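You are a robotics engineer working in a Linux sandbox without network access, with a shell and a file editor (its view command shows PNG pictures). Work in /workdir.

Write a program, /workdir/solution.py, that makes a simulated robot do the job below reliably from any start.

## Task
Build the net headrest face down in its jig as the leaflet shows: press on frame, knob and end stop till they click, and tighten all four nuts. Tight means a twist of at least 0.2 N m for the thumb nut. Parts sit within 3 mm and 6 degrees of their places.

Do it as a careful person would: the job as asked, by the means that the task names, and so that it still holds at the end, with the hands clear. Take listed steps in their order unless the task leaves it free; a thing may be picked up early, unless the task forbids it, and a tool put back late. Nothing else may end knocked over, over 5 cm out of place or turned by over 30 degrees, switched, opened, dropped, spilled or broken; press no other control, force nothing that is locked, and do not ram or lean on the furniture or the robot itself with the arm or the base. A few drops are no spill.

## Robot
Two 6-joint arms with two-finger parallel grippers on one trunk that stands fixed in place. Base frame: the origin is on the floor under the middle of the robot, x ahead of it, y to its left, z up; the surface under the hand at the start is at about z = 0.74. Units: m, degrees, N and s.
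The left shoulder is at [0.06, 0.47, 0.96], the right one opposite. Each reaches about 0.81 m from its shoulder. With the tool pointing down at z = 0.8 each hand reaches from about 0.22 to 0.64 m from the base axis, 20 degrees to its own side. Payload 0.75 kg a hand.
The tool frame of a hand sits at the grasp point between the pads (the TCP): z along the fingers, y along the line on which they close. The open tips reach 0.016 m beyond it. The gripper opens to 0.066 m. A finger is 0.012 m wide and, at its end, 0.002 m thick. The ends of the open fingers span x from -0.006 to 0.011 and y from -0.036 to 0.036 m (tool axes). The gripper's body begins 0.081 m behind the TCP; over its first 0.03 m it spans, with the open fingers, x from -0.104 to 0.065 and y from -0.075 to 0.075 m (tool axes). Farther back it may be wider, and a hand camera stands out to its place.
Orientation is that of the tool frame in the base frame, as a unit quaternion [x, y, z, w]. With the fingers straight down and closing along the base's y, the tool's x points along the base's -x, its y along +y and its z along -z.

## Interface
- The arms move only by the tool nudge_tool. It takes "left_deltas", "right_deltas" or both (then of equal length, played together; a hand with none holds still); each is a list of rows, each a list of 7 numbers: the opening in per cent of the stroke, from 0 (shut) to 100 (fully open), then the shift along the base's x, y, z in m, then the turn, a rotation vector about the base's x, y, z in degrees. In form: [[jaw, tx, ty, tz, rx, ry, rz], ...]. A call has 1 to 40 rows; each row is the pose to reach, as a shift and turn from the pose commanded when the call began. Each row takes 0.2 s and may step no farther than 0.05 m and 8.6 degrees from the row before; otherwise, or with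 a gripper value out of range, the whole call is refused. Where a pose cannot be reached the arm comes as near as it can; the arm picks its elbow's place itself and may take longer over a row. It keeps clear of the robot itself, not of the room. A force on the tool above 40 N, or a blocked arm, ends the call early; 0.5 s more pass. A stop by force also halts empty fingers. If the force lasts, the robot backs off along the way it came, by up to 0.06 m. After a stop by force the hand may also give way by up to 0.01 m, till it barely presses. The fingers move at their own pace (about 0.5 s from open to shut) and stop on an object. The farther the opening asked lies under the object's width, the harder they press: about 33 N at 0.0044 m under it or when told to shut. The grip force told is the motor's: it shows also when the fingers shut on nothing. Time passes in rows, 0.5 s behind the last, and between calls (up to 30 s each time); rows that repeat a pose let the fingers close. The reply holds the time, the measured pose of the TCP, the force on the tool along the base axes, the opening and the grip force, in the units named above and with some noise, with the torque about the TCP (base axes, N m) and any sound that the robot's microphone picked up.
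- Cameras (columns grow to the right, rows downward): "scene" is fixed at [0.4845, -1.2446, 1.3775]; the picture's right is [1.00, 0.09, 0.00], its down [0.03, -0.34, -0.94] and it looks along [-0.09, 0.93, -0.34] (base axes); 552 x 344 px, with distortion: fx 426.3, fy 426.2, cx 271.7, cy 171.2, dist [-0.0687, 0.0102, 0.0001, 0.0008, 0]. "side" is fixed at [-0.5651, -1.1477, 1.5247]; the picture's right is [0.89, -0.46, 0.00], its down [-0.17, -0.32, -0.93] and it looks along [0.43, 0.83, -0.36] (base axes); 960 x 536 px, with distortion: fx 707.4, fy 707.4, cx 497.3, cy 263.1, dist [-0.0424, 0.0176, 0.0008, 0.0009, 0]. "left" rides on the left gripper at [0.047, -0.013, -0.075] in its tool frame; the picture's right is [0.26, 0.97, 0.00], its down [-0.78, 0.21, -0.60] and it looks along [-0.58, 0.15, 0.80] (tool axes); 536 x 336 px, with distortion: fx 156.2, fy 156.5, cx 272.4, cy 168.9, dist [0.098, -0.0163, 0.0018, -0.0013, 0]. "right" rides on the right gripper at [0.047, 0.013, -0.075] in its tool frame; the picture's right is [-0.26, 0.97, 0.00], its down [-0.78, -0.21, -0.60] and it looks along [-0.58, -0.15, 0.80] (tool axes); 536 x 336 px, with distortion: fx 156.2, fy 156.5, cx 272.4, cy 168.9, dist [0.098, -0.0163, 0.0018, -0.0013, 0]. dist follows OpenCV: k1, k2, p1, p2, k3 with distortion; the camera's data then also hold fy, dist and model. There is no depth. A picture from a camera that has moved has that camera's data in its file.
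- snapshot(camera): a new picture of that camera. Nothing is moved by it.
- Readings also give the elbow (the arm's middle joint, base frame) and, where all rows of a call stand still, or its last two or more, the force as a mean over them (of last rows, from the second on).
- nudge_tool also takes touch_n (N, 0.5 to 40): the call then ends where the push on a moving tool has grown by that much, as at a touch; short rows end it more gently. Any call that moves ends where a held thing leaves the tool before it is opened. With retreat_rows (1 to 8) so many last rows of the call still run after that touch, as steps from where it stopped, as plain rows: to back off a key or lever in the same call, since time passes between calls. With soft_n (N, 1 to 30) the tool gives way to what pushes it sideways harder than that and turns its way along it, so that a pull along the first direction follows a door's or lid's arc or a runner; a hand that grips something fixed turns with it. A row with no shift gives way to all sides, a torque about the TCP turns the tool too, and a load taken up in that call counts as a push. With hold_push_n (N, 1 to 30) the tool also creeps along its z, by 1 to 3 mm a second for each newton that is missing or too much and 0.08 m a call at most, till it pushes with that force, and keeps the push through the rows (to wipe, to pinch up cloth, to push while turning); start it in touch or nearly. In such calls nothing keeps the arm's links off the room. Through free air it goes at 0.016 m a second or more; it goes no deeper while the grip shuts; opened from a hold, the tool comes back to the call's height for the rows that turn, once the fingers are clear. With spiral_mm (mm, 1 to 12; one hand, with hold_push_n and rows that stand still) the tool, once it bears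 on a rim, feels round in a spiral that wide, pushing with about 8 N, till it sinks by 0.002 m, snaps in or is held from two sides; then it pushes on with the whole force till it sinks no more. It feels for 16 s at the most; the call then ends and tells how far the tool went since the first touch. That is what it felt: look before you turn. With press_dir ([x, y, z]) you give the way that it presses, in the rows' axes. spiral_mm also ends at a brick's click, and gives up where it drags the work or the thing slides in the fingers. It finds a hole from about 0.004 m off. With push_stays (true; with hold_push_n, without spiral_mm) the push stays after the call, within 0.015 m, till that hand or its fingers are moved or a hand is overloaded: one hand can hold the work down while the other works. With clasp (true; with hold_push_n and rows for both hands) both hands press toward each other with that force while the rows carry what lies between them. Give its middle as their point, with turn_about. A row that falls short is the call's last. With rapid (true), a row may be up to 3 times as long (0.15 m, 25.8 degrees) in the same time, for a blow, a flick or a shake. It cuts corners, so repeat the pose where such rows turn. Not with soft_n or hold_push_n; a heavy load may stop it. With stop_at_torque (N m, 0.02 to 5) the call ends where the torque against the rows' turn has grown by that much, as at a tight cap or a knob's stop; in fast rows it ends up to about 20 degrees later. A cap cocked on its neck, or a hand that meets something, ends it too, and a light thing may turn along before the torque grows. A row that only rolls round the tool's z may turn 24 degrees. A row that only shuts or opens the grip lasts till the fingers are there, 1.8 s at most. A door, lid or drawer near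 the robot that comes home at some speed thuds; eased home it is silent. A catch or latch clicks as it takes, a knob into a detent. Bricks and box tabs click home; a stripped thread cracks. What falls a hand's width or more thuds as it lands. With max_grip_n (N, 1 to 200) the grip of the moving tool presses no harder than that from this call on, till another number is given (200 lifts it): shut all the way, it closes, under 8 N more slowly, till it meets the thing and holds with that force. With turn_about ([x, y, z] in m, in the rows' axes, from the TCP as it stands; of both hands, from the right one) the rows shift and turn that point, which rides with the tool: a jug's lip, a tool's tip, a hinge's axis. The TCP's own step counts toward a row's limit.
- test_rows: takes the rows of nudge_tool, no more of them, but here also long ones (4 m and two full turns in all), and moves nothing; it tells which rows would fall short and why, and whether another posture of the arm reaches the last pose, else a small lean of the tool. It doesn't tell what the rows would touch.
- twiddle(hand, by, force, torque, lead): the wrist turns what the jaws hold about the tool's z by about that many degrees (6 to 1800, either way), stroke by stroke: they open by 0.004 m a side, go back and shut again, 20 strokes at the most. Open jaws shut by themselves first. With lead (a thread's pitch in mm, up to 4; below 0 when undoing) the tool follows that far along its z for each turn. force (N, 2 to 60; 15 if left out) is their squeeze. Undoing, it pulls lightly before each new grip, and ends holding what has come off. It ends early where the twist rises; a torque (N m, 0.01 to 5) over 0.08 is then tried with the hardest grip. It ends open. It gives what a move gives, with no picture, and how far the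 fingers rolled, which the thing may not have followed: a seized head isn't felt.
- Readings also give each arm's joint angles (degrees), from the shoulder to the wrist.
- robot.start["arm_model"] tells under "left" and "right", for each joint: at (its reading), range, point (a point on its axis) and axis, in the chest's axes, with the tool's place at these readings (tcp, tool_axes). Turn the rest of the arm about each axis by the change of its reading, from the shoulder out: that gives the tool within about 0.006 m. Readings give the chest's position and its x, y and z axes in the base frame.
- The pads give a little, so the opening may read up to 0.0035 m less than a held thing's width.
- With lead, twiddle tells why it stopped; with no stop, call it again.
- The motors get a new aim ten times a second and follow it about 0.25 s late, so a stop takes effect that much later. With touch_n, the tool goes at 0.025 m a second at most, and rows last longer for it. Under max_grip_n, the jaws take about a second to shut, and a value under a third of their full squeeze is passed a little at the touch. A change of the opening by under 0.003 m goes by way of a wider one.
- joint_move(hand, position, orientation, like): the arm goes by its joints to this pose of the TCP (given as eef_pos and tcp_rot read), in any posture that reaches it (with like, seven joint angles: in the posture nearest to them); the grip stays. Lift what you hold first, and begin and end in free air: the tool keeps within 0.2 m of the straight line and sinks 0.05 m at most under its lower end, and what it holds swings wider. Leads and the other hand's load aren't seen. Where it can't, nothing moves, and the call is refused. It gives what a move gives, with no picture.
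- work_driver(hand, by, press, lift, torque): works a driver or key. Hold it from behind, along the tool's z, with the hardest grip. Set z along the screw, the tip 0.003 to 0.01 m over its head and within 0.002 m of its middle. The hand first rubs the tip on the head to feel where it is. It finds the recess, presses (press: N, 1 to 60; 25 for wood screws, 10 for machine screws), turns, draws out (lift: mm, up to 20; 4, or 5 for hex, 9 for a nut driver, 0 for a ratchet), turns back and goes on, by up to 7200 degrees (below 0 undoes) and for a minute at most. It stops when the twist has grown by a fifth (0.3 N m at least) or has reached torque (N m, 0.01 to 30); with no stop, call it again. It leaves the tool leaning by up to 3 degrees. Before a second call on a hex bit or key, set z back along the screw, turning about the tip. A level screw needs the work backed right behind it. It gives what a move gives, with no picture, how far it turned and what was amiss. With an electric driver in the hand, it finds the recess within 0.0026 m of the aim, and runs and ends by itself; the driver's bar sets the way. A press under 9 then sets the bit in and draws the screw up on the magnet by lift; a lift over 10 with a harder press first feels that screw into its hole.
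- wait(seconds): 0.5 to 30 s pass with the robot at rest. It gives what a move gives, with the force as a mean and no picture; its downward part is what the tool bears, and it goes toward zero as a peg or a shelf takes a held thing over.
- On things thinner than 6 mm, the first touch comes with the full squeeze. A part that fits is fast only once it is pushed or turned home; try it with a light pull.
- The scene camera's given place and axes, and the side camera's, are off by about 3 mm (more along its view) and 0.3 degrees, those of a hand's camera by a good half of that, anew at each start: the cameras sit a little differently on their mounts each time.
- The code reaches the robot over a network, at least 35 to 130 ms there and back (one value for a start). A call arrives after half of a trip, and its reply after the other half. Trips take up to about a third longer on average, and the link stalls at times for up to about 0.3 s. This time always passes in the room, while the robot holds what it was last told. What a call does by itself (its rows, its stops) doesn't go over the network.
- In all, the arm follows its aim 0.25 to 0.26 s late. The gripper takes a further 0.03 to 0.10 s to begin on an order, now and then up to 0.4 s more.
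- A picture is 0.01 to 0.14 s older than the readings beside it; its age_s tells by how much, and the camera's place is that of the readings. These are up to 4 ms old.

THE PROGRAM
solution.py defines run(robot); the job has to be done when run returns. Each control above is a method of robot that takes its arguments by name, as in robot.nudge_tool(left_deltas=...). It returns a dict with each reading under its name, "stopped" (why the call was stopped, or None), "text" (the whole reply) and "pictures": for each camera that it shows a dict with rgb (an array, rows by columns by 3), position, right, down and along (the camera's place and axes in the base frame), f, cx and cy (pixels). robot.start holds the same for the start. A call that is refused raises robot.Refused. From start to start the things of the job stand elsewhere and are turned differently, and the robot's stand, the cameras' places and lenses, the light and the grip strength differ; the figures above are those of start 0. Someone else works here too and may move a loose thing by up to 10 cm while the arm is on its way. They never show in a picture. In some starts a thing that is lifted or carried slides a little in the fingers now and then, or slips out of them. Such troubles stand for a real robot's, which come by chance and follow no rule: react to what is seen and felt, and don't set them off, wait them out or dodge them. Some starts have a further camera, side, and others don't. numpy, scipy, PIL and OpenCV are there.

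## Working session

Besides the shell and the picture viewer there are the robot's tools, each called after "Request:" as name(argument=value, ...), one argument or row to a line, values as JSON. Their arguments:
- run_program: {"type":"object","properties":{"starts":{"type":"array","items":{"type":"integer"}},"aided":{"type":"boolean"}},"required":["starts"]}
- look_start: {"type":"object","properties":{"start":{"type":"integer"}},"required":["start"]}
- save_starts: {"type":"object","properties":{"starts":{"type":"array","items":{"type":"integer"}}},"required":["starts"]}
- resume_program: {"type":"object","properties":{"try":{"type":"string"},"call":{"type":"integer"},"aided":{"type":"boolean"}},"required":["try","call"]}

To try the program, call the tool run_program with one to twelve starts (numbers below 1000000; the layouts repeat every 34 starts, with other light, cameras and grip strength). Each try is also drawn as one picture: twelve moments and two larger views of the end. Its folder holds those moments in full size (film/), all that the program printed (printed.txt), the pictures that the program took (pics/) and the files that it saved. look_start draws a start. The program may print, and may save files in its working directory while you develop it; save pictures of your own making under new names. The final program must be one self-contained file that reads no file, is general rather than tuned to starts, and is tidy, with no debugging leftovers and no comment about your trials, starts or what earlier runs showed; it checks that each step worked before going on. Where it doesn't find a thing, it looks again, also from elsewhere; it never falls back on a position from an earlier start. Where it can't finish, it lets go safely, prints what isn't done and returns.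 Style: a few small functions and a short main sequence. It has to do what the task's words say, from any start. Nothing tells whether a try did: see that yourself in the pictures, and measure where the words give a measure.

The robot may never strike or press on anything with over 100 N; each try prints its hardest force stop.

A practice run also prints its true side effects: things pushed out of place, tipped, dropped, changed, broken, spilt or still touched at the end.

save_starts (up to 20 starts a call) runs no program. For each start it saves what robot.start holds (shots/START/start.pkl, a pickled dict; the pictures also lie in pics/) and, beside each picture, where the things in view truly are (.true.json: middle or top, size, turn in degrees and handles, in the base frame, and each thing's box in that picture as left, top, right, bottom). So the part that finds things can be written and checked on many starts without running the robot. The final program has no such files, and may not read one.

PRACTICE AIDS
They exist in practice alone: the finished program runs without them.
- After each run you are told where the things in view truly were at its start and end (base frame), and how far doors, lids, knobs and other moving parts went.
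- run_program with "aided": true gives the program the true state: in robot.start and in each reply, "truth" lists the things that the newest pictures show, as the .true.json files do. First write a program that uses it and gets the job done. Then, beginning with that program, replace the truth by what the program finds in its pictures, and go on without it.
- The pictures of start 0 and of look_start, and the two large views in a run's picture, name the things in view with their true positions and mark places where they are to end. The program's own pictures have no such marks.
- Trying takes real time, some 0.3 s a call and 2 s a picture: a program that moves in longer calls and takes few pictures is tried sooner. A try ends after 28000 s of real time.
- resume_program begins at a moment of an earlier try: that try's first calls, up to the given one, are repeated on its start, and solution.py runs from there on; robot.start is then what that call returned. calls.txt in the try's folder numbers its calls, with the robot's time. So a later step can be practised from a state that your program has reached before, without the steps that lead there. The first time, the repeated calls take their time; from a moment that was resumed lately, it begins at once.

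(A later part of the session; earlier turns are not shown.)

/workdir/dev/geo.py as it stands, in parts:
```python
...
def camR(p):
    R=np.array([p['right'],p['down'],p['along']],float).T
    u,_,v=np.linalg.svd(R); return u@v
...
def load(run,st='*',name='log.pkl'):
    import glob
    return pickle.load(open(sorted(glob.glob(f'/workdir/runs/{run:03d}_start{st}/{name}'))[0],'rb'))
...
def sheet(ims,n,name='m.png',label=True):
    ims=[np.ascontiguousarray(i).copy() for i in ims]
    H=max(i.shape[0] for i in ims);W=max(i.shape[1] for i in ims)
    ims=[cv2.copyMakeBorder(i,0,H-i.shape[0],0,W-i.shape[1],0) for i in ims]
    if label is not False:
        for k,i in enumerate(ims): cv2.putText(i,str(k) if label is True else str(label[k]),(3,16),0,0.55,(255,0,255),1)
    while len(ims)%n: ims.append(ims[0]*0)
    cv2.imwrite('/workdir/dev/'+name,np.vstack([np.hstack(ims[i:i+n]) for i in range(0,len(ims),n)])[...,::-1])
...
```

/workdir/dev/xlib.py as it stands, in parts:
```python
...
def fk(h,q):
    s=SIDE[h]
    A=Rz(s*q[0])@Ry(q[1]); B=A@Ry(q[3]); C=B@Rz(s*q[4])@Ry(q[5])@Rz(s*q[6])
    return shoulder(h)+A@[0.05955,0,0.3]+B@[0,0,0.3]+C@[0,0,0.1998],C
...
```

View /workdir/dev/m.png

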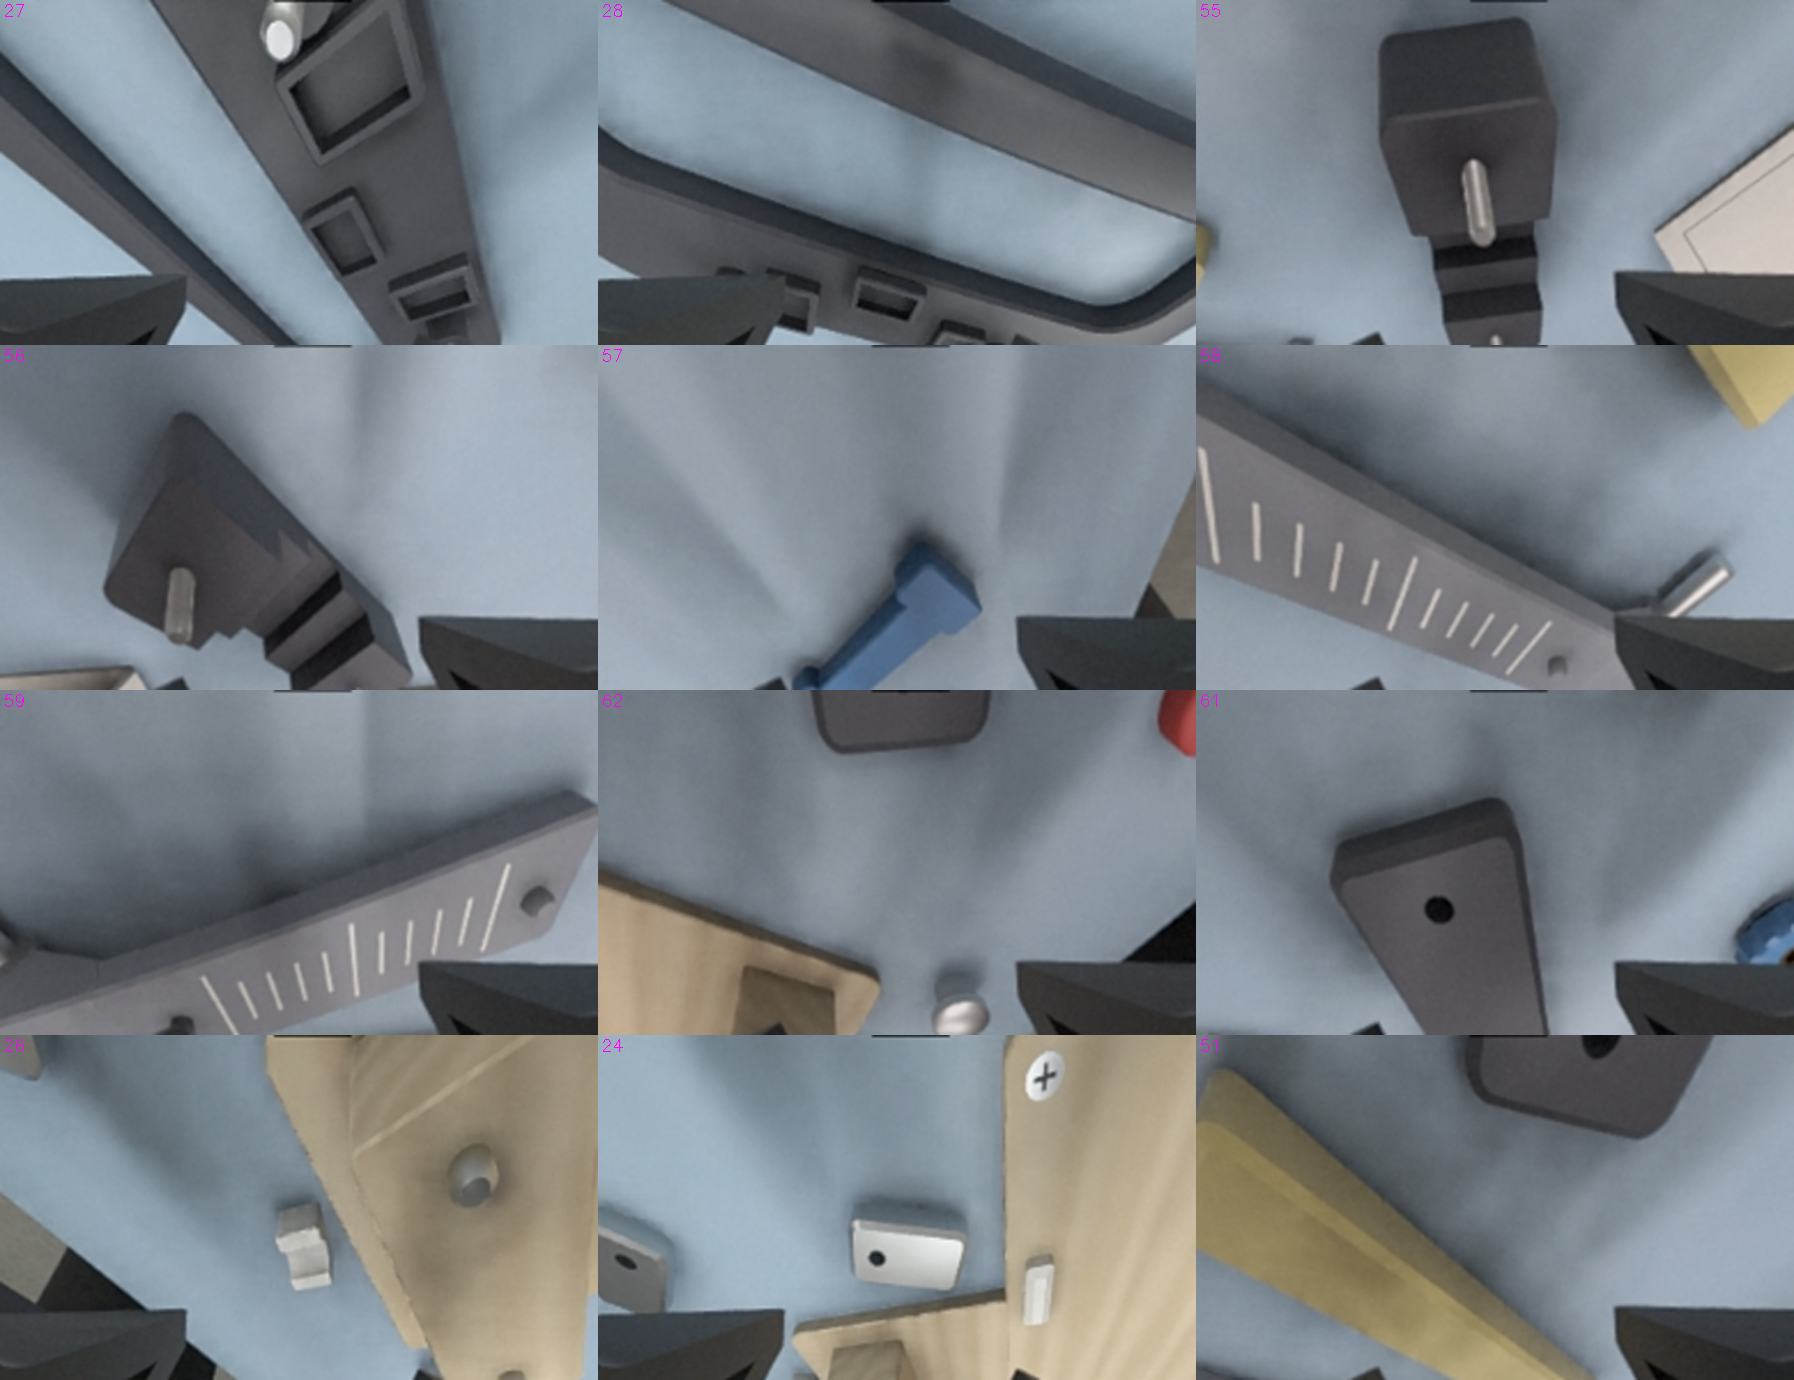

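```bash
mkdir -p /workdir/dev/src; cd /workdir/dev; cat > src/a_geometry.py <<'E'
"""Builds the net headrest in its jig with two arms and their hand cameras.

Lengths are in millimetres and angles in degrees; poses are 4 x 4 matrices in the base frame.
"""
import itertools

import cv2
import numpy as np
from scipy.spatial.transform import Rotation

cv2.setNumThreads(1)

TABLE = 740.0


# ---------------------------------------------------------------- poses

def shift(x=0.0, y=0.0, z=0.0):
    pose = np.eye(4)
    pose[:3, 3] = x, y, z
    return pose


def turn(axis, degrees):
    i, j = {"x": (1, 2), "y": (2, 0), "z": (0, 1)}[axis]
    pose = np.eye(4)
    pose[i, i] = pose[j, j] = np.cos(np.radians(degrees))
    pose[j, i] = np.sin(np.radians(degrees))
    pose[i, j] = -pose[j, i]
    return pose


def from_twist(twist):
    pose = shift(*twist[:3])
    pose[:3, :3] = cv2.Rodrigues(np.radians(np.asarray(twist[3:], float)))[0]
    return pose


def to_twist(pose):
    return np.r_[pose[:3, 3], Rotation.from_matrix(pose[:3, :3]).as_rotvec(degrees=True)]


def inv(pose):
    return np.linalg.inv(pose)


def apply(pose, points):
    return np.asarray(points, float) @ pose[:3, :3].T + pose[:3, 3]


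def unit(vectors):
    return vectors / (np.linalg.norm(vectors, axis=-1, keepdims=True) + 1e-9)


def yaw_of(pose):
    return np.degrees(np.arctan2(-pose[0, 1], pose[1, 1]))


def wrap(degrees):
    return (degrees + 180) % 360 - 180


# ---------------------------------------------------------------- shapes

def outline(x, y, dx, dy, radius):
    """Corners of a rounded rectangle, anticlockwise."""
    steps = int(np.ceil(2 * np.sqrt(radius))) + 1
    corners = []
    for k, (sx, sy) in enumerate(((1, 1), (-1, 1), (-1, -1), (1, -1))):
        angles = np.radians(90 * k + np.linspace(0, 90, steps))
        corners.append(np.c_[x + sx * (dx / 2 - radius) + radius * np.cos(angles),
                             y + sy * (dy / 2 - radius) + radius * np.sin(angles)])
    corners = np.vstack(corners)
    return corners[np.linalg.norm(corners - np.roll(corners, 1, 0), axis=1) > 0.1]


def outline_distance(points, x, y, dx, dy, radius):
    u = np.abs(points[..., 0] - x) - (dx / 2 - radius)
    v = np.abs(points[..., 1] - y) - (dy / 2 - radius)
    return np.hypot(np.maximum(u, 0), np.maximum(v, 0)) + np.minimum(np.maximum(u, v), 0) - radius


def edge_samples(corners, profile):
    """Rows of point, direction, the two faces' normals and length along a swept outline's edges."""
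    sides = unit(np.roll(corners, -1, 0) - corners) @ [[0, -1], [1, 0]]
    mitre = sides + np.roll(sides, 1, 0)
    mitre /= (mitre * sides).sum(1, keepdims=True)
    rings = [np.c_[corners - inset * mitre, np.full(len(corners), z)] for z, inset in profile]
    up = np.tile([0.0, 0.0, 1.0], (len(corners), 1))
    walls = [unit(np.c_[sides * (z1 - z0), up[:, 2] * (i1 - i0)])
             for (z0, i0), (z1, i1) in zip(profile, profile[1:])]
    faces = [-up] + walls + [up]
    edges = [(ring, np.roll(ring, -1, 0), faces[k], faces[k + 1]) for k, ring in enumerate(rings)]
    edges += [(rings[k], rings[k + 1], np.roll(wall, 1, 0), wall) for k, wall in enumerate(walls)]
    start, end, first, second = (np.vstack(column) for column in zip(*edges))
    length = np.linalg.norm(end - start, axis=1)
    count = np.ceil(length / 1.713).astype(int)
    share = np.concatenate([(np.arange(n) + 0.5) / n for n in count])[:, None]
    k = np.repeat(np.arange(len(count)), count)
    return np.c_[start[k] + (end - start)[k] * share, unit(end - start)[k], first[k], second[k],
                 length[k] / count[k]]


class Solid:
    """A rounded rectangle (x, y, dx, dy, radius), less its holes, swept through (z, inset) levels."""

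    def __init__(self, paint, rect, levels, holes=(), frame=None):
        self.paint, self.rect, self.holes = paint, rect, holes
        self.profile = np.array([level if np.ndim(level) else (level, 0) for level in levels], float)
        self.frame = np.eye(4) if frame is None else frame
        self.back = inv(self.frame)
        x, y, dx, dy, _ = rect
        self.low = np.array([x - dx / 2, y - dy / 2, self.profile[0, 0]])
        self.high = np.array([x + dx / 2, y + dy / 2, self.profile[-1, 0]])

    def edges(self):
        bore = [(self.low[2], 0), (self.high[2], 0)]
        rows = np.vstack([edge_samples(outline(*self.rect), self.profile)]
                         + [edge_samples(outline(*hole)[::-1], bore) for hole in self.holes])
        return moved_edges(self.frame, np.c_[rows, np.full(len(rows), self.paint)])

    def own_distance(self, points):
        z = points[..., 2]
        side = outline_distance(points, *self.rect) + np.interp(z, *self.profile.T)
        for hole in self.holes:
            side = np.maximum(side, -outline_distance(points, *hole))
        return np.maximum(side, np.maximum(self.low[2] - z, z - self.high[2]))

    def distance(self, points):
        return self.own_distance(apply(self.back, points))

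    def hides(self, points, eye):
        points = apply(self.back, points)
        rays = apply(self.back, eye) - points + 1e-9
        a, b = (self.low - points) / rays, (self.high - points) / rays
        enter, leave = np.minimum(a, b).max(1).clip(0), np.maximum(a, b).min(1).clip(None, 1)
        hidden = enter < leave
        if hidden.any():
            along = enter[hidden, None] + (leave - enter)[hidden, None] * np.linspace(0.05, 0.95, 9)
            inside = self.own_distance(points[hidden, None] + rays[hidden, None] * along[..., None])
            hidden[hidden] = inside.min(1) < -0.2
        return hidden


def moved_edges(pose, rows):
    rows = rows.copy()
    rows[:, :12] = (rows[:, :12].reshape(-1, 3) @ pose[:3, :3].T).reshape(-1, 12)
    rows[:, :3] += pose[:3, 3]
    return rows


class Shape:
    """A union of solids, with the edges that can show in a picture."""

    def __init__(self, *solids):
        self.solids = solids
        self.edges = np.vstack([self.open_edges(solid) for solid in solids])
        self.low, self.high = self.edges[:, :3].min(0), self.edges[:, :3].max(0)

    def open_edges(self, solid):
        rows = solid.edges()
        for other in self.solids:
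            if other is not solid:
                point, a, b = rows[:, :3], rows[:, 6:9], rows[:, 9:12]
                buried = other.distance(point) < -0.3
                if other.paint == solid.paint:
                    buried |= other.distance(point + 0.4 * a - 0.3 * b) < 0
                    buried |= other.distance(point + 0.4 * b - 0.3 * a) < 0
                rows = rows[~buried]
        return rows

    def distance(self, points):
        return np.min([solid.distance(points) for solid in self.solids], axis=0)

    def hides(self, points, eye):
        rays = eye - points + 1e-9
        a, b = (self.low - points) / rays, (self.high - points) / rays
        near = np.minimum(a, b).max(1).clip(0) < np.maximum(a, b).min(1)
        if near.any():
            near[near] = np.any([solid.hides(points[near], eye) for solid in self.solids], axis=0)
        return near


E
cat > src/c_vision.py <<'E'
# ---------------------------------------------------------------- pictures

class View:
    """A hand camera's picture, the camera's pose and the pixels that the fingers leave free."""

    def __init__(self, picture, pose):
        self.rgb = np.asarray(picture["rgb"], np.float32)
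        self.focal = np.array([picture["f"], picture.get("fy", picture["f"])])
        self.centre = np.array([picture["cx"], picture["cy"]])
        self.lens = np.array(picture.get("dist", np.zeros(5)), float)
        self.pose = pose
        self.free = np.zeros(self.rgb.shape[:2], np.uint8)
        self.free[4:-3, 3:-3] = 1

    def project(self, points):
        seen = apply(inv(self.pose), points)
        depth = np.maximum(seen[..., 2], 1e-3)
        x, y = seen[..., 0] / depth, seen[..., 1] / depth
        r2 = np.minimum(x * x + y * y, 5.0)
        k1, k2, p1, p2 = self.lens[:4]
        gain = 1 + k1 * r2 + k2 * r2 * r2 + 2 * (p1 * y + p2 * x).clip(-0.02, 0.02)
        return np.stack([x * gain + p2 * r2, y * gain + p1 * r2], -1).clip(-9, 9) * self.focal + self.centre

    def colours(self, pixels):
        return cv2.remap(self.rgb, pixels.astype(np.float32), None, cv2.INTER_LINEAR,
                         borderMode=cv2.BORDER_REPLICATE)

    def shows(self, pixels):
        rows, columns = self.free.shape
        pixels = np.rint(pixels).astype(int)
        return self.free[pixels[..., 1].clip(0, rows - 1), pixels[..., 0].clip(0, columns - 1)] > 0

    def silhouette(self, bodies, others=()):
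        """The edge samples of (shape, pose) bodies that outline them in this picture."""
        eye, rows = self.pose[:3, 3], []
        for shape, pose in bodies:
            rays = apply(inv(pose), eye) - shape.edges[:, :3]
            facing = (rays * shape.edges[:, 6:9]).sum(1) * (rays * shape.edges[:, 9:12]).sum(1)
            rows.append(moved_edges(pose, shape.edges[(facing < 0) & (shape.edges[:, 13] != UNSEEN)]))
        rows = np.vstack(rows)
        rows = rows[self.shows(self.project(rows[:, :3]))]
        for shape, pose in [*bodies, *others]:
            back = inv(pose)
            rows = rows[~shape.hides(apply(back, rows[:, :3]), apply(back, eye))]
        return rows


class Edges:
    """What a picture shows across each sample of an expected outline."""

    def __init__(self, view, rows, reach):
        self.view, self.points, self.reach = view, rows[:, :3], reach
        self.pixels = view.project(self.points)
        along = view.project(self.points + 0.1 * rows[:, 3:6]) - self.pixels
        outward = view.project(self.points + 0.1 * (rows[:, 6:9] + rows[:, 9:12])) - self.pixels
        self.weight = np.minimum(np.linalg.norm(along, axis=1) * 10 * rows[:, 12] / 3, 1)
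        along = unit(along)
        self.normal = along @ [[0, -1], [1, 0]]
        self.normal *= np.sign((self.normal * outward).sum(1, keepdims=True))
        steps = np.arange(-reach - 2, reach + 3)
        line = self.pixels[:, None] + steps[:, None] * self.normal[:, None]
        colour = sum(view.colours(line + k * along[:, None]) for k in (-1, 0, 1)) / 3
        change = colour[:, 2:] - colour[:, :-2]
        slope = np.linalg.norm(change, axis=2)
        before, here, after = slope[:, :-2], slope[:, 1:-1], slope[:, 2:]
        peak = (here > before) & (here >= after) & view.shows(line[:, 2:-2])
        self.offset = steps[2:-2] + peak * 0.5 * (after - before) / (np.abs(2 * here - before - after) + 1e-6)
        relative = (change / (colour[:, 2:] + colour[:, :-2] + 30))[:, 1:-1]
        tint = TINTS[rows[:, 13].astype(int)]
        contrast = np.where(tint.any(1, keepdims=True), -(relative * tint[:, None]).sum(2),
                            np.abs(relative).max(2)).clip(0)
        self.strength = peak * contrast ** 2 / (contrast ** 2 + 0.04 ** 2)
        self.inside = colour[:, reach]

    def jacobian(self, pivot):
        local = apply(inv(pivot), self.points)
        moved = np.stack([apply(pivot @ from_twist(0.02 * step), local) for step in np.eye(6)])
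        return ((self.view.project(moved) - self.pixels) * self.normal).sum(2).T / 0.02

    def match(self, expected, blur):
        """For each sample, how well an edge lies near the expected offset, and where."""
        votes = self.strength * np.exp(-0.5 * ((self.offset - expected[:, None]) / blur) ** 2)
        total = votes.sum(1)
        return total, (votes * self.offset).sum(1) / (total + 1e-9)

    def best_guess(self, jacobian, spread):
        guesses = GUESSES * spread
        response = cv2.GaussianBlur(self.strength, (11, 1), 1 + self.reach / 12) * (2.5 + self.reach / 5)
        response = np.pad(np.minimum(response, 1), ((0, 0), (1, 1)))
        some = slice(None, None, 1 + len(response) // 300)
        index = (jacobian[some] @ guesses.T + self.reach + 1.5).clip(0, 2 * self.reach + 2).astype(int)
        score = self.weight[some] @ np.take_along_axis(response[some], index, 1) / self.weight[some].sum()
        return guesses[np.argmax(score - 0.004 * (GUESSES ** 2).sum(1))]


GUESSES = np.random.default_rng(0).normal(size=(1500, 6)) * np.linspace(0, 1.1, 1500)[:, None] ** 0.5


def fit(view, bodies, pivot, spread, others=(), reach=8):
    """Moves bodies together, by about spread round pivot, till their outline lies on the picture's edges.

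    Returns the move, the share of the outline that was found, and the uncertainty left at pivot.
    """
    spread, twist, move = np.array(spread, float), np.zeros(6), np.eye(4)
    for stage, blurs in enumerate(((1 + reach / 6,) * 3 + (1.5, 1.5), (1.5, 1.2, 1, 0.8), (0.8, 0.7, 0.7))):
        rows = view.silhouette([(shape, move @ pose) for shape, pose in bodies], others)
        if len(rows) < 6:
            return np.eye(4), 0.0, spread
        edges = Edges(view, rows, (reach, 5, 3)[stage])
        jacobian = edges.jacobian(move @ pivot)
        step = np.zeros(6) if stage else edges.best_guess(jacobian, spread)
        for blur in blurs:
            found, offset = edges.match(jacobian @ step, blur)
            weight = edges.weight * found / (found + 0.2) / blur ** 2
            information = jacobian.T @ (jacobian * weight[:, None]) + np.diag(spread ** -2)
            step = np.linalg.solve(information, jacobian.T @ (weight * offset) - twist / spread ** 2)
        twist = to_twist(from_twist(twist) @ from_twist(step))
        move = pivot @ from_twist(twist) @ inv(pivot)
    share = np.average(np.minimum(found, 1), weights=edges.weight + 1e-9)
    return move, share, np.sqrt(np.diag(np.linalg.inv(information)))


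E
cat > models.py <<'E'
WOOD, DARK, WHITE, BLUE, RED, METAL, UNSEEN = range(7)
TINTS = np.array([[1.0, 0, -1.0], [-.33, -.33, -.33], [.2, .2, .6], [-1, 0, 1], [1, -.5, -.5], [0, 0, 0], [0, 0, 0]])
def disc(x,y,d): return (x,y,d,d,d/2)
S2=(-1,1)
def jig(px=156,py=300,pr=8,pz=8,tx=-191,ty=130,tr=8,bx=-150,bdx=44,bdy=108,br=4,bz=50,cx=66,cy=70,ce=136,cw=10,cl=30,cz=16,cb=3,sx=68,sy=140,sd=9,piny=40,pinz=58,pind=8):
    return Shape(Solid(WOOD,(0,0,px,py,pr),(0,pz)),Solid(WOOD,((tx-60)/2,0,-60-tx,ty,tr),(0,pz)),Solid(WOOD,(bx,0,bdx,bdy,br),(pz,bz)),
      *[Solid(WHITE,(a*cx,b*cy,cw,cl,2),(pz,cz-cb,(cz,2))) for a in S2 for b in S2],
      *[Solid(WHITE,(0,b*ce,cl,cw,2),(pz,cz-cb,(cz,2))) for b in S2],
      *[Solid(METAL,disc(a*sx,b*sy,sd),(pz,pz+0.3)) for a in S2 for b in S2],
      *[Solid(METAL,disc(bx,b*piny,pind),(bz,pinz-3,(pinz,1.5))) for b in S2])
E
cat > vz.py <<'E'
import geo,pickle,json
from geo import load,sheet,start
for f in ('src/a_geometry.py','models.py','src/c_vision.py'): exec(open('/workdir/dev/'+f).read())
np.set_printoptions(precision=2,suppress=True,linewidth=200)
def campose(p):
    T=np.eye(4);T[:3,:3]=geo.camR(p);T[:3,3]=np.array(p['position'])*1e3;return T
def shots(run,st='*'):
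    out=[];last=None
    for l in load(run,st):
        if l['kind']=='snap':
            h,p=next(iter(l['r']['pictures'].items()));v=View(p,campose(p));v.h=h;v.read=v.pose.copy();v.q=np.array(last[h+'_joint angles']);v.width=last[h+'_width']*1e3;v.r=last;v.truth=l['r'].get('truth');v.prev=prev;out.append(v)
        else: prev=last;last=l['r']
    return out
def overlay(v,bodies,sc=2,box=None,others=(),gamma=1):
    im=cv2.resize((255*(v.rgb/255)**gamma).astype('u1'),None,fx=sc,fy=sc,interpolation=cv2.INTER_CUBIC)
    rows=v.silhouette(bodies,others)
    if len(rows)>0:
        e=Edges(v,rows,3);f,_=e.match(np.zeros(len(rows)),0.8)
        for p,k in zip((e.pixels+0.5)*sc-0.5,f): cv2.circle(im,tuple(np.rint(p*16).astype(int).tolist()),12,(0,255,0) if k>0.4 else (255,0,0),-1,cv2.LINE_AA,4)
    if box is not None:
        if len(box)==2:
            c=(e.pixels.min(0)+e.pixels.max(0))/2 if len(rows) else np.array([268,100]);x=int(np.clip(c[0]-box[0]/2,0,536-box[0]));y=int(np.clip(c[1]-box[1]/2,0,336-box[1]));box=(x,y,*box)
        x,y,w,h=box;im=im[int(y*sc):int((y+h)*sc),int(x*sc):int((x+w)*sc)]
    return im
E
python3 - <<'E'
from vz import *
V=shots(10,16)
ims=[]
for h in ('left','right'):
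  for w in (66,40,7):
    vs=[v for v in V if v.h==h and abs(v.width-w)<3]; print(h,w,len(vs),vs[0].width)
    im=np.max([v.rgb for v in vs],0); im=(255*(im/255)**0.6).astype('u1')
    ims.append(im)
sheet(ims,3)
from xlib import fk
for h in ('left','right'):
    Ms=[]
    for v in V:
        if v.h==h:
            T=np.eye(4);T[:3,:3]=fk(h,v.q)[1];T[:3,3]=np.array(v.r[h+'_eef_pos'])*1e3;Ms.append(to_twist(inv(T)@v.read))
    print(np.mean(Ms,0),np.std(Ms,0))
E
```

```text
left 66 13 65.9
left 40 6 40.0
left 7 5 6.1000000000000005
right 66 18 65.9
right 40 6 40.0
right 7 5 6.1000000000000005
[ 47.3634 -12.601  -75.0088 -31.1528 -24.0485  72.451 ] [0.1653 0.1875 0.1898 0.0441 0.0327 0.0553]
[ 46.3665  13.1993 -76.4267 -25.6677 -33.4707 100.9132] [0.7222 0.4251 0.4058 0.0368 0.0571 0.0385]
```

View /workdir/dev/m.png

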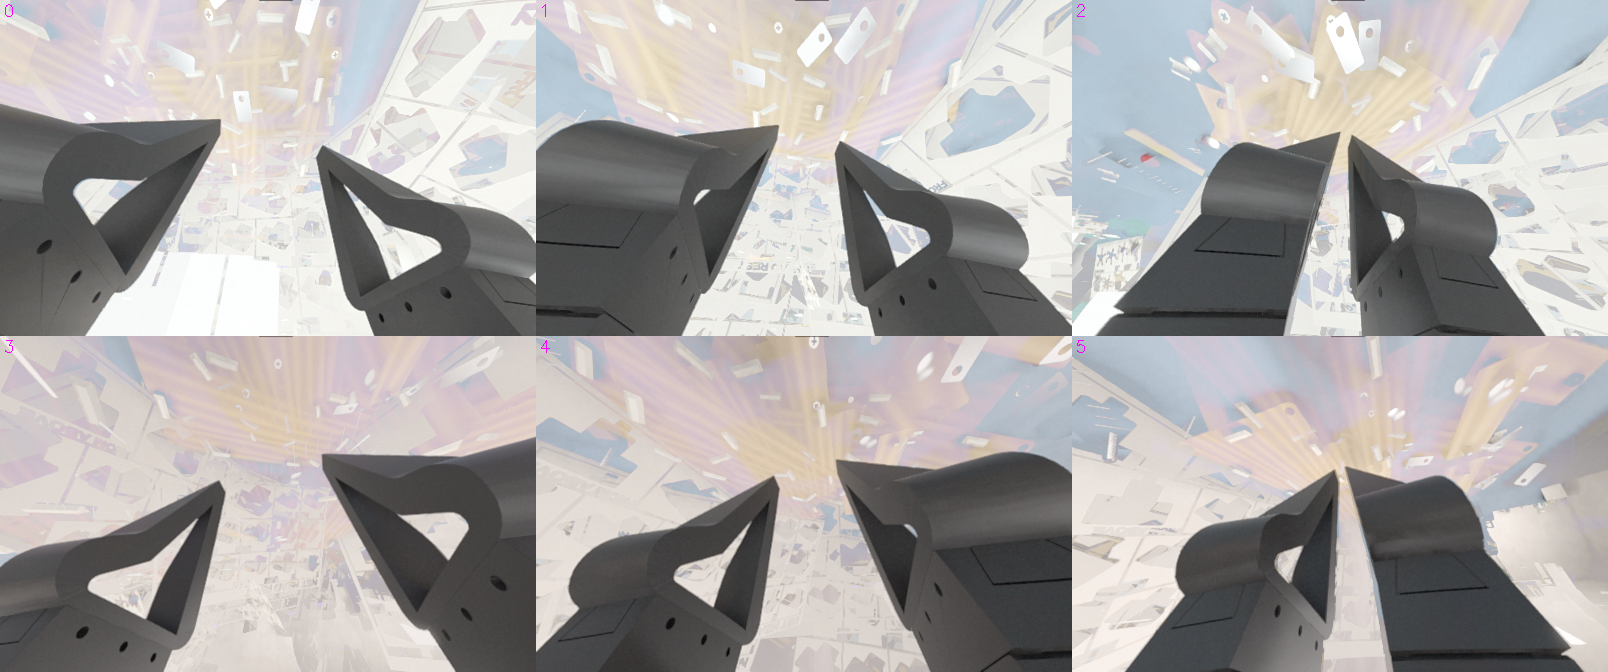

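```bash
cd /workdir/dev; python3 - <<'E'
from vz import *
from xlib import fk
np.set_printoptions(precision=2,suppress=True,linewidth=200)
for h in ('left','right'):
    Ms=[];tips=[]
    for s in range(40):
        r=start(s);p=r['pictures'][h]
        T=np.eye(4);T[:3,:3]=fk(h,r[h+'_joint angles'])[1];T[:3,3]=np.array(r[h+'_eef_pos'])*1e3;Ms.append(to_twist(inv(T)@campose(p)))
    print(h,np.mean(Ms,0),np.std(Ms,0))
V=shots(10,16);ims=[]
for h in ('left','right'):
    vs=[v for v in V if v.h==h and abs(v.width-66)<3]
    im=np.mean([v.rgb for v in vs],0); im=np.clip(255*(im/110)**0.8,0,255).astype('u1')[100:,:290]
    im=cv2.resize(im,None,fx=3,fy=3,interpolation=cv2.INTER_CUBIC);ims.append(im)
for h in ('left','right'):
    im=np.mean([start(s)['pictures'][h]['rgb'] for s in range(40)],0).astype('u1')[100:180,185:359]
    ims.append(cv2.resize(im,None,fx=5,fy=5,interpolation=cv2.INTER_CUBIC))
cv2.imwrite('m.png',np.vstack([np.hstack(ims[:2]),np.hstack(ims[2:])])[...,::-1])
E
```

```text
left [ 47.14 -12.52 -75.   -31.18 -24.    72.39] [0.21 0.18 0.17 0.05 0.07 0.07]
right [ 47.3   12.38 -76.69 -25.7  -33.41 100.83] [0.7  0.81 0.16 0.07 0.07 0.07]
```

View /workdir/dev/m.png

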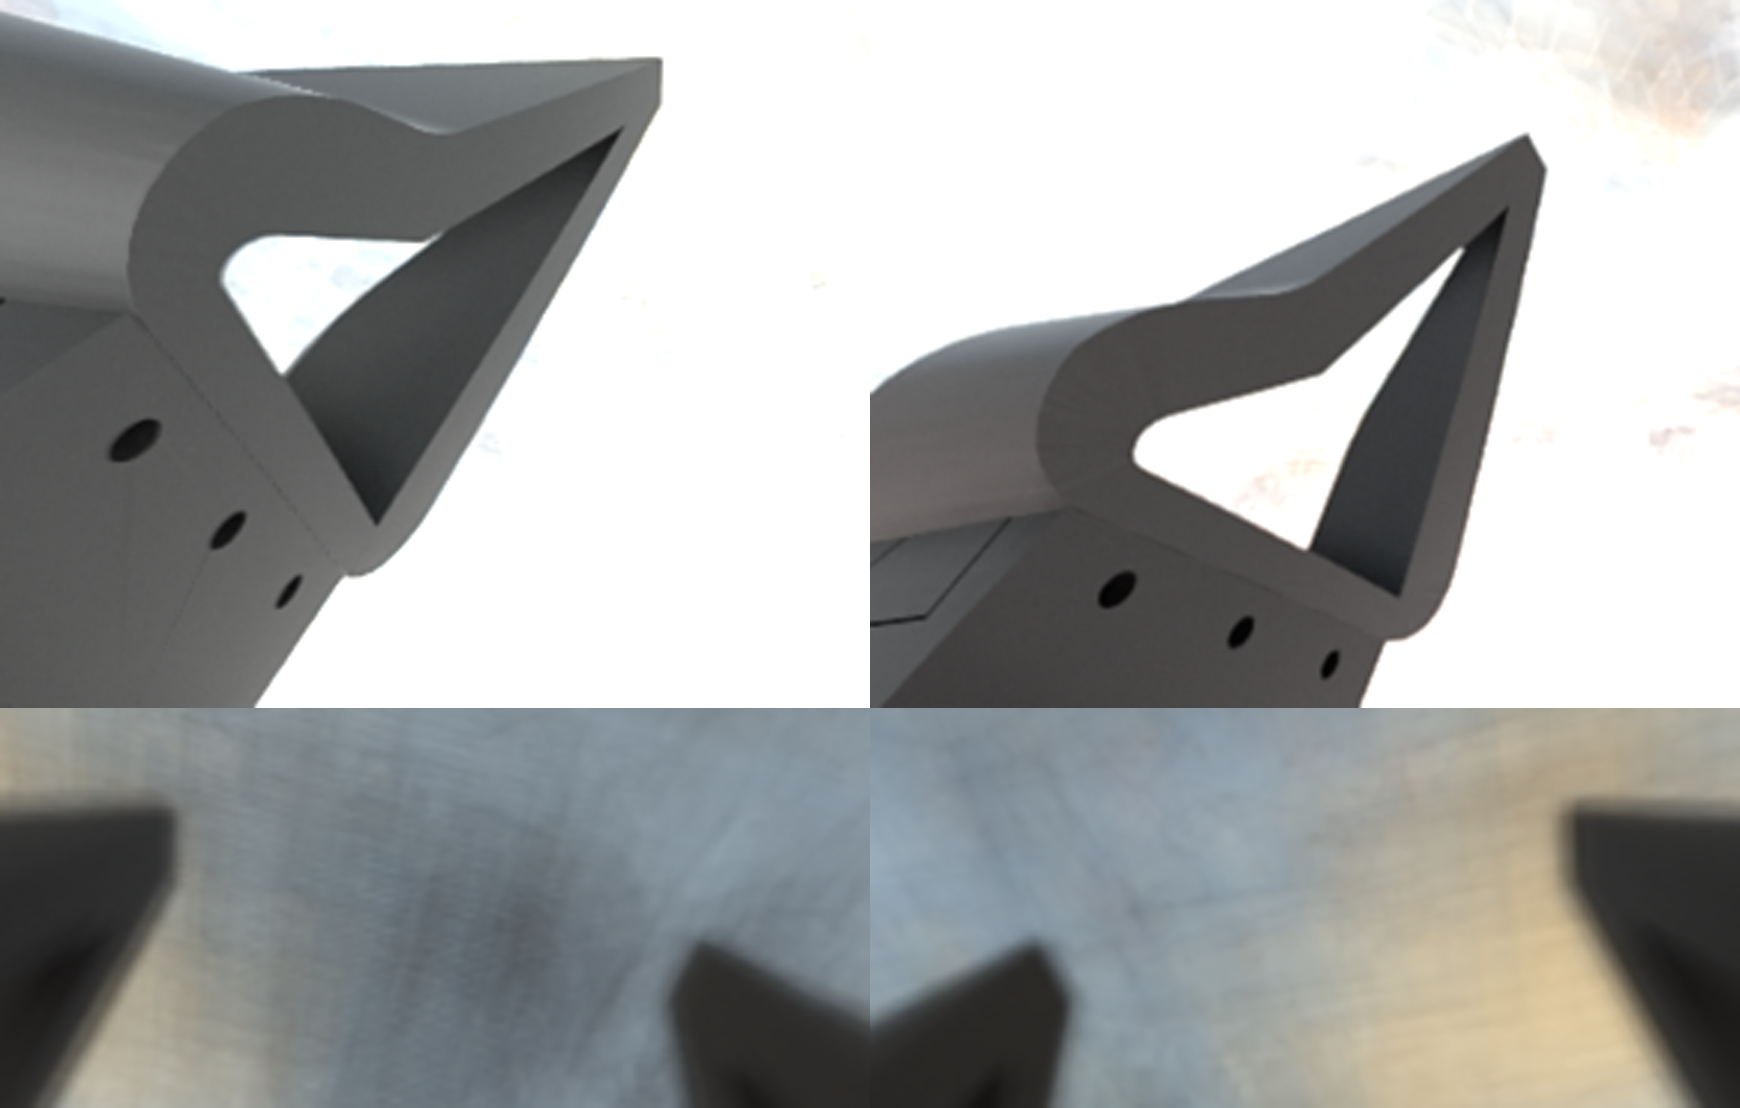

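```bash
cd /workdir/dev; cat >> vz.py <<'E'
MOUNT={'left':from_twist([47.14,-12.52,-75,-31.18,-24.0,72.39]),'right':from_twist([47.14,12.52,-75,-25.7,-33.41,100.83])}
def aspic(v,T): return dict(position=T[:3,3],right=T[:3,0],down=T[:3,1],along=T[:3,2],f=v.focal[0],fy=v.focal[1],cx=v.centre[0],cy=v.centre[1],dist=v.lens)
E
python3 - <<'E'
from vz import *
V=shots(10,16);v=V[0]
np.set_printoptions(precision=1,suppress=True,linewidth=200)
cl,cr=aspic(v,shift(0,33,0)@MOUNT['left']),aspic(v,shift(0,33,0)@MOUNT['right'])
f=lambda x,y:((x+.5)/3-.5,(y+.5)/3-.5+100)
def ony(c,uv,y=0): d=geo.ray(c,uv)[0];return c['position']+d*(y-c['position'][1])/d[1]
for n,a,b in (('tip+',(661,58),(1529,134)),('tip-',(661,103),(1547,170)),('apex',(624,126),(1509,205)),('in bot',(378,526),(1400,598)),('in kink',(425,241),(1322,374)),('out kink',(450,135),(1295,290)),('knuckle base',(132,314),(1068,506)),('pad base',(343,575),(1386,640)),('hole',(134,440),(1117,589)),('hole',(289,591),(1331,664))):
    a=f(*a);b=f(b[0]-870,b[1]);print(n,geo.tri([(cl,a),(cr,b)]),ony(cl,a),ony(cr,b))
for a in ((300,95),(200,130),(130,250),(420,510)): print(ony(cl,f(*a)))
# back ridge: planes through the silhouette lines
def plane(c,a,b): n=np.cross(geo.ray(c,a)[0],geo.ray(c,b)[0]);n/=np.linalg.norm(n);return n,n@c['position']
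c6=aspic(v,shift(0,3,0)@MOUNT['left']);c40=aspic(v,shift(0,20,0)@MOUNT['left']);r6=aspic(v,shift(0,3,0)@MOUNT['right'])
P=[plane(cl,f(661,58),f(240,72)),plane(cr,f(1529-870,134),f(1185-870,300)),plane(c6,(268,132),(213,148))]
for z in (14,0,-20,-40):
    A=np.array([p[0][:2] for p in P]);b=np.array([p[1]-p[0][2]*z for p in P]);print(z,np.linalg.lstsq(A,b,rcond=None)[:2])
# far side seen through the window
P=[plane(cl,f(440,236),f(350,305)),plane(cr,f(1463-870,250),f(1365-870,420))]
for z in (14,0,-20,-40):
    A=np.array([p[0][:2] for p in P]);b=np.array([p[1]-p[0][2]*z for p in P]);print(z,np.linalg.lstsq(A,b,rcond=None)[0])
E
```

```text
tip+ [ 7.9 -1.2 18.8] [ 9.7  0.  13.3] [ 9.2  0.  16.5]
tip- [-0.2 -0.  15.9] [-0.5  0.  15.4] [ 0.2  0.  16. ]
apex [ 3.1 -1.8 -1.5] [ 6.3  0.  -7.7] [ 5.2  0.  -3.9]
in bot [-14.   -5.8 -54.4] [ -0.5   0.  -58.8] [ -7.2   0.  -56.8]
in kink [ 12.1  -4.8 -42.6] [ 18.7   0.  -48.9] [ 15.6   0.  -45.6]
out kink [ 20.9  -3.7 -38.8] [ 24.8   0.  -44.5] [ 23.2   0.  -41.3]
knuckle base [ 21.3  -5.4 -58.2] [ 26.6   0.  -61.8] [ 24.1   0.  -59.9]
pad base [-15.3  -6.4 -57.6] [ -0.3   0.  -61.7] [ -7.6   0.  -59.8]
hole [ 14.5  -5.9 -60.8] [ 21.7   0.  -63.9] [ 18.2  -0.  -62.4]
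hole [ -8.9  -6.4 -60.5] [  4.4   0.  -63.8] [ -2.    0.  -62.4]
[ 31.5   0.  -53.1]
[ 31.9   0.  -57.2]
[ 28.9   0.  -60.8]
[ -5.5   0.  -56. ]
14 (array([ 9.4, -1.6]), array([0.2]))
0 (array([12.3, -7.5]), array([0.3]))
-20 (array([ 16.5, -15.9]), array([0.4]))
-40 (array([ 20.7, -24.4]), array([0.6]))
14 [10.7  1.3]
0 [ 5. -5.]
-20 [ -3.  -13.9]
-40 [-11.1 -22.8]
```

```bash
cd /workdir/dev; python3 - <<'E'
s=open('src/a_geometry.py').read()
s=s.replace("from scipy.spatial.transform","from scipy.spatial import ConvexHull\nfrom scipy.spatial.transform")
s=s.replace('''def edge_samples(corners, profile):
    """Rows of point, direction, the two faces' normals and length along a swept outline's edges."""
''','''def edge_samples(start, end, first, second, paint):
    """Rows of point, direction, the two faces' normals, length and paint along edges."""
    length = np.linalg.norm(end - start, axis=1)
    count = np.ceil(length / 1.713).astype(int)
    share = np.concatenate([(np.arange(n) + 0.5) / n for n in count])[:, None]
    k = np.repeat(np.arange(len(count)), count)
    return np.c_[start[k] + (end - start)[k] * share, unit(end - start)[k], first[k], second[k],
                 length[k] / count[k], np.full(len(k), paint)]


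def swept_edges(corners, profile, paint):
''')
a=s.index("    start, end, first, second = (np.vstack");b=s.index("class Solid")
s=s[:a]+"    return edge_samples(*(np.vstack(column) for column in zip(*edges)), paint)\n\n\n"+s[b:]
s=s.replace('''        rows = np.vstack([edge_samples(outline(*self.rect), self.profile)]
                         + [edge_samples(outline(*hole)[::-1], bore) for hole in self.holes])
        return moved_edges(self.frame, np.c_[rows, np.full(len(rows), self.paint)])
''','''        rows = [swept_edges(outline(*self.rect), self.profile, self.paint)]
        rows += [swept_edges(outline(*hole)[::-1], bore, self.paint) for hole in self.holes]
        return moved_edges(self.frame, np.vstack(rows))
''')
s=s.replace('''def moved_edges(''','''class Hull(Solid):
    """The convex hull of some corners."""

    def __init__(self, paint, corners):
        self.paint, self.corners, self.back = paint, np.array(corners, float), np.eye(4)
        self.hull = ConvexHull(self.corners)
        self.low, self.high = self.corners.min(0), self.corners.max(0)

    def edges(self):
        normals = self.hull.equations[:, :3]
        pairs = [(*np.delete(self.hull.simplices[a], k), a, b)
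                 for (a, k), b in np.ndenumerate(self.hull.neighbors)
                 if a < b and normals[a] @ normals[b] < 0.995]
        start, end, a, b = np.array(pairs).T
        return edge_samples(self.corners[start], self.corners[end], normals[a], normals[b], self.paint)

    def own_distance(self, points):
        return (points @ self.hull.equations[:, :3].T + self.hull.equations[:, 3]).max(-1)


def moved_edges(''')
open('src/a_geometry.py','w').write(s)
s=open('src/c_vision.py').read()
s=s.replace('''    def silhouette(''','''    def cover(self, points, margin=5):
        polygon = cv2.convexHull(np.rint(self.project(points)).astype(np.int32))
        cv2.fillConvexPoly(self.free, polygon, 0)
        cv2.polylines(self.free, [polygon], True, 0, margin)

    def silhouette(''')
open('src/c_vision.py','w').write(s)
E
cat >> models.py <<'E'
FINGER=np.array([(8.9,0,16),(0,0,16),(9,1.2,16),(0,1.2,16),(21,4,-40),(20.7,24.5,-40),(-19,6,-50),(-19,27,-50)])
KNUCKLE=np.array([(x,y,z) for x,z in ((21,-40),(27.5,-49),(28.5,-54)) for y in (5,30)]+[(x,y,z) for x,z in ((22,-74),(-19,-53),(-19,-85)) for y in (6,36)])
def fingers(points,width): return [(points+[0,width/2,0])*[1,s,1] for s in S2]
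E
cat >> vz.py <<'E'
def mask(v):
    tool=v.pose@inv(MOUNT[v.h])
    for pts in fingers(FINGER,v.width)+fingers(KNUCKLE,v.width): v.cover(apply(tool,pts))
    return v
E
cat > boot.py <<'E'
from vz import *
import time
out={}
for st,J in ((16,shift(478,75,740)),(0,shift(528,-25,740)),(3,shift(628,-25,740))):
    V=[mask(v) for v in shots(10,st)];M=jig();ims=[]
    V=[v for k,v in enumerate(V) if st!=16 or k<22 or 29<=k<51]
    for v in V:
        t=time.time();best=(0,)
        for a in (-3,0,3):
            v.pose=v.read@turn('x',a)
            for reach,sp in ((30,[8]*3+[2.5]*3),(10,[3]*3+[1]*3)):
                mv,sh,un=fit(v,[(M,J)],v.pose,sp,reach=reach);v.pose=inv(mv)@v.pose
            if sh>best[0]: best=(sh,v.pose)
        v.sh,v.pose=best
        im=overlay(v,[(M,J)],1.5);im[cv2.resize(v.free,None,fx=1.5,fy=1.5,interpolation=0)==0,2]=150;ims.append(im[:400])
    print(st,np.array([v.sh for v in V]),time.time()-t)
    out[st]=[(v.pose,v.sh) for v in V]
    if st==16: sheet(ims[:2]+ims[23:25],2)
pickle.dump(out,open('boot.pkl','wb'))
E
python3 boot.py
```

```text
16 [0.53 0.58 0.62 0.53 0.62 0.52 0.57 0.5  0.63 0.51 0.56 0.62 0.56 0.64 0.52 0.6  0.54 0.53 0.66 0.52 0.63 0.64 0.41 0.53 0.54 0.54 0.56 0.54 0.55 0.55 0.58 0.54 0.48 0.63 0.6  0.4  0.57 0.56 0.64
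 0.47 0.49 0.44 0.52 0.51] 0.2292957305908203
0 [0.43 0.58 0.49 0.49 0.43 0.47 0.55 0.44 0.52 0.49 0.57 0.55 0.61 0.5  0.53 0.53 0.58 0.46 0.54 0.58 0.57 0.48 0.53 0.35 0.5  0.58 0.64 0.49 0.58 0.48 0.55 0.64 0.52 0.52 0.64 0.48 0.57 0.51 0.56
 0.43 0.56 0.48 0.53 0.47] 0.2269287109375
3 [0.45 0.5  0.46 0.45 0.4  0.43 0.49 0.44 0.42 0.41 0.53 0.49 0.54 0.47 0.49 0.53 0.5  0.56 0.35 0.43 0.51 0.53 0.42 0.62 0.51 0.65 0.68 0.6  0.57 0.49 0.53 0.55 0.45 0.5  0.54 0.5  0.35 0.49 0.5
 0.44 0.47 0.58 0.6  0.43] 0.26567602157592773
```

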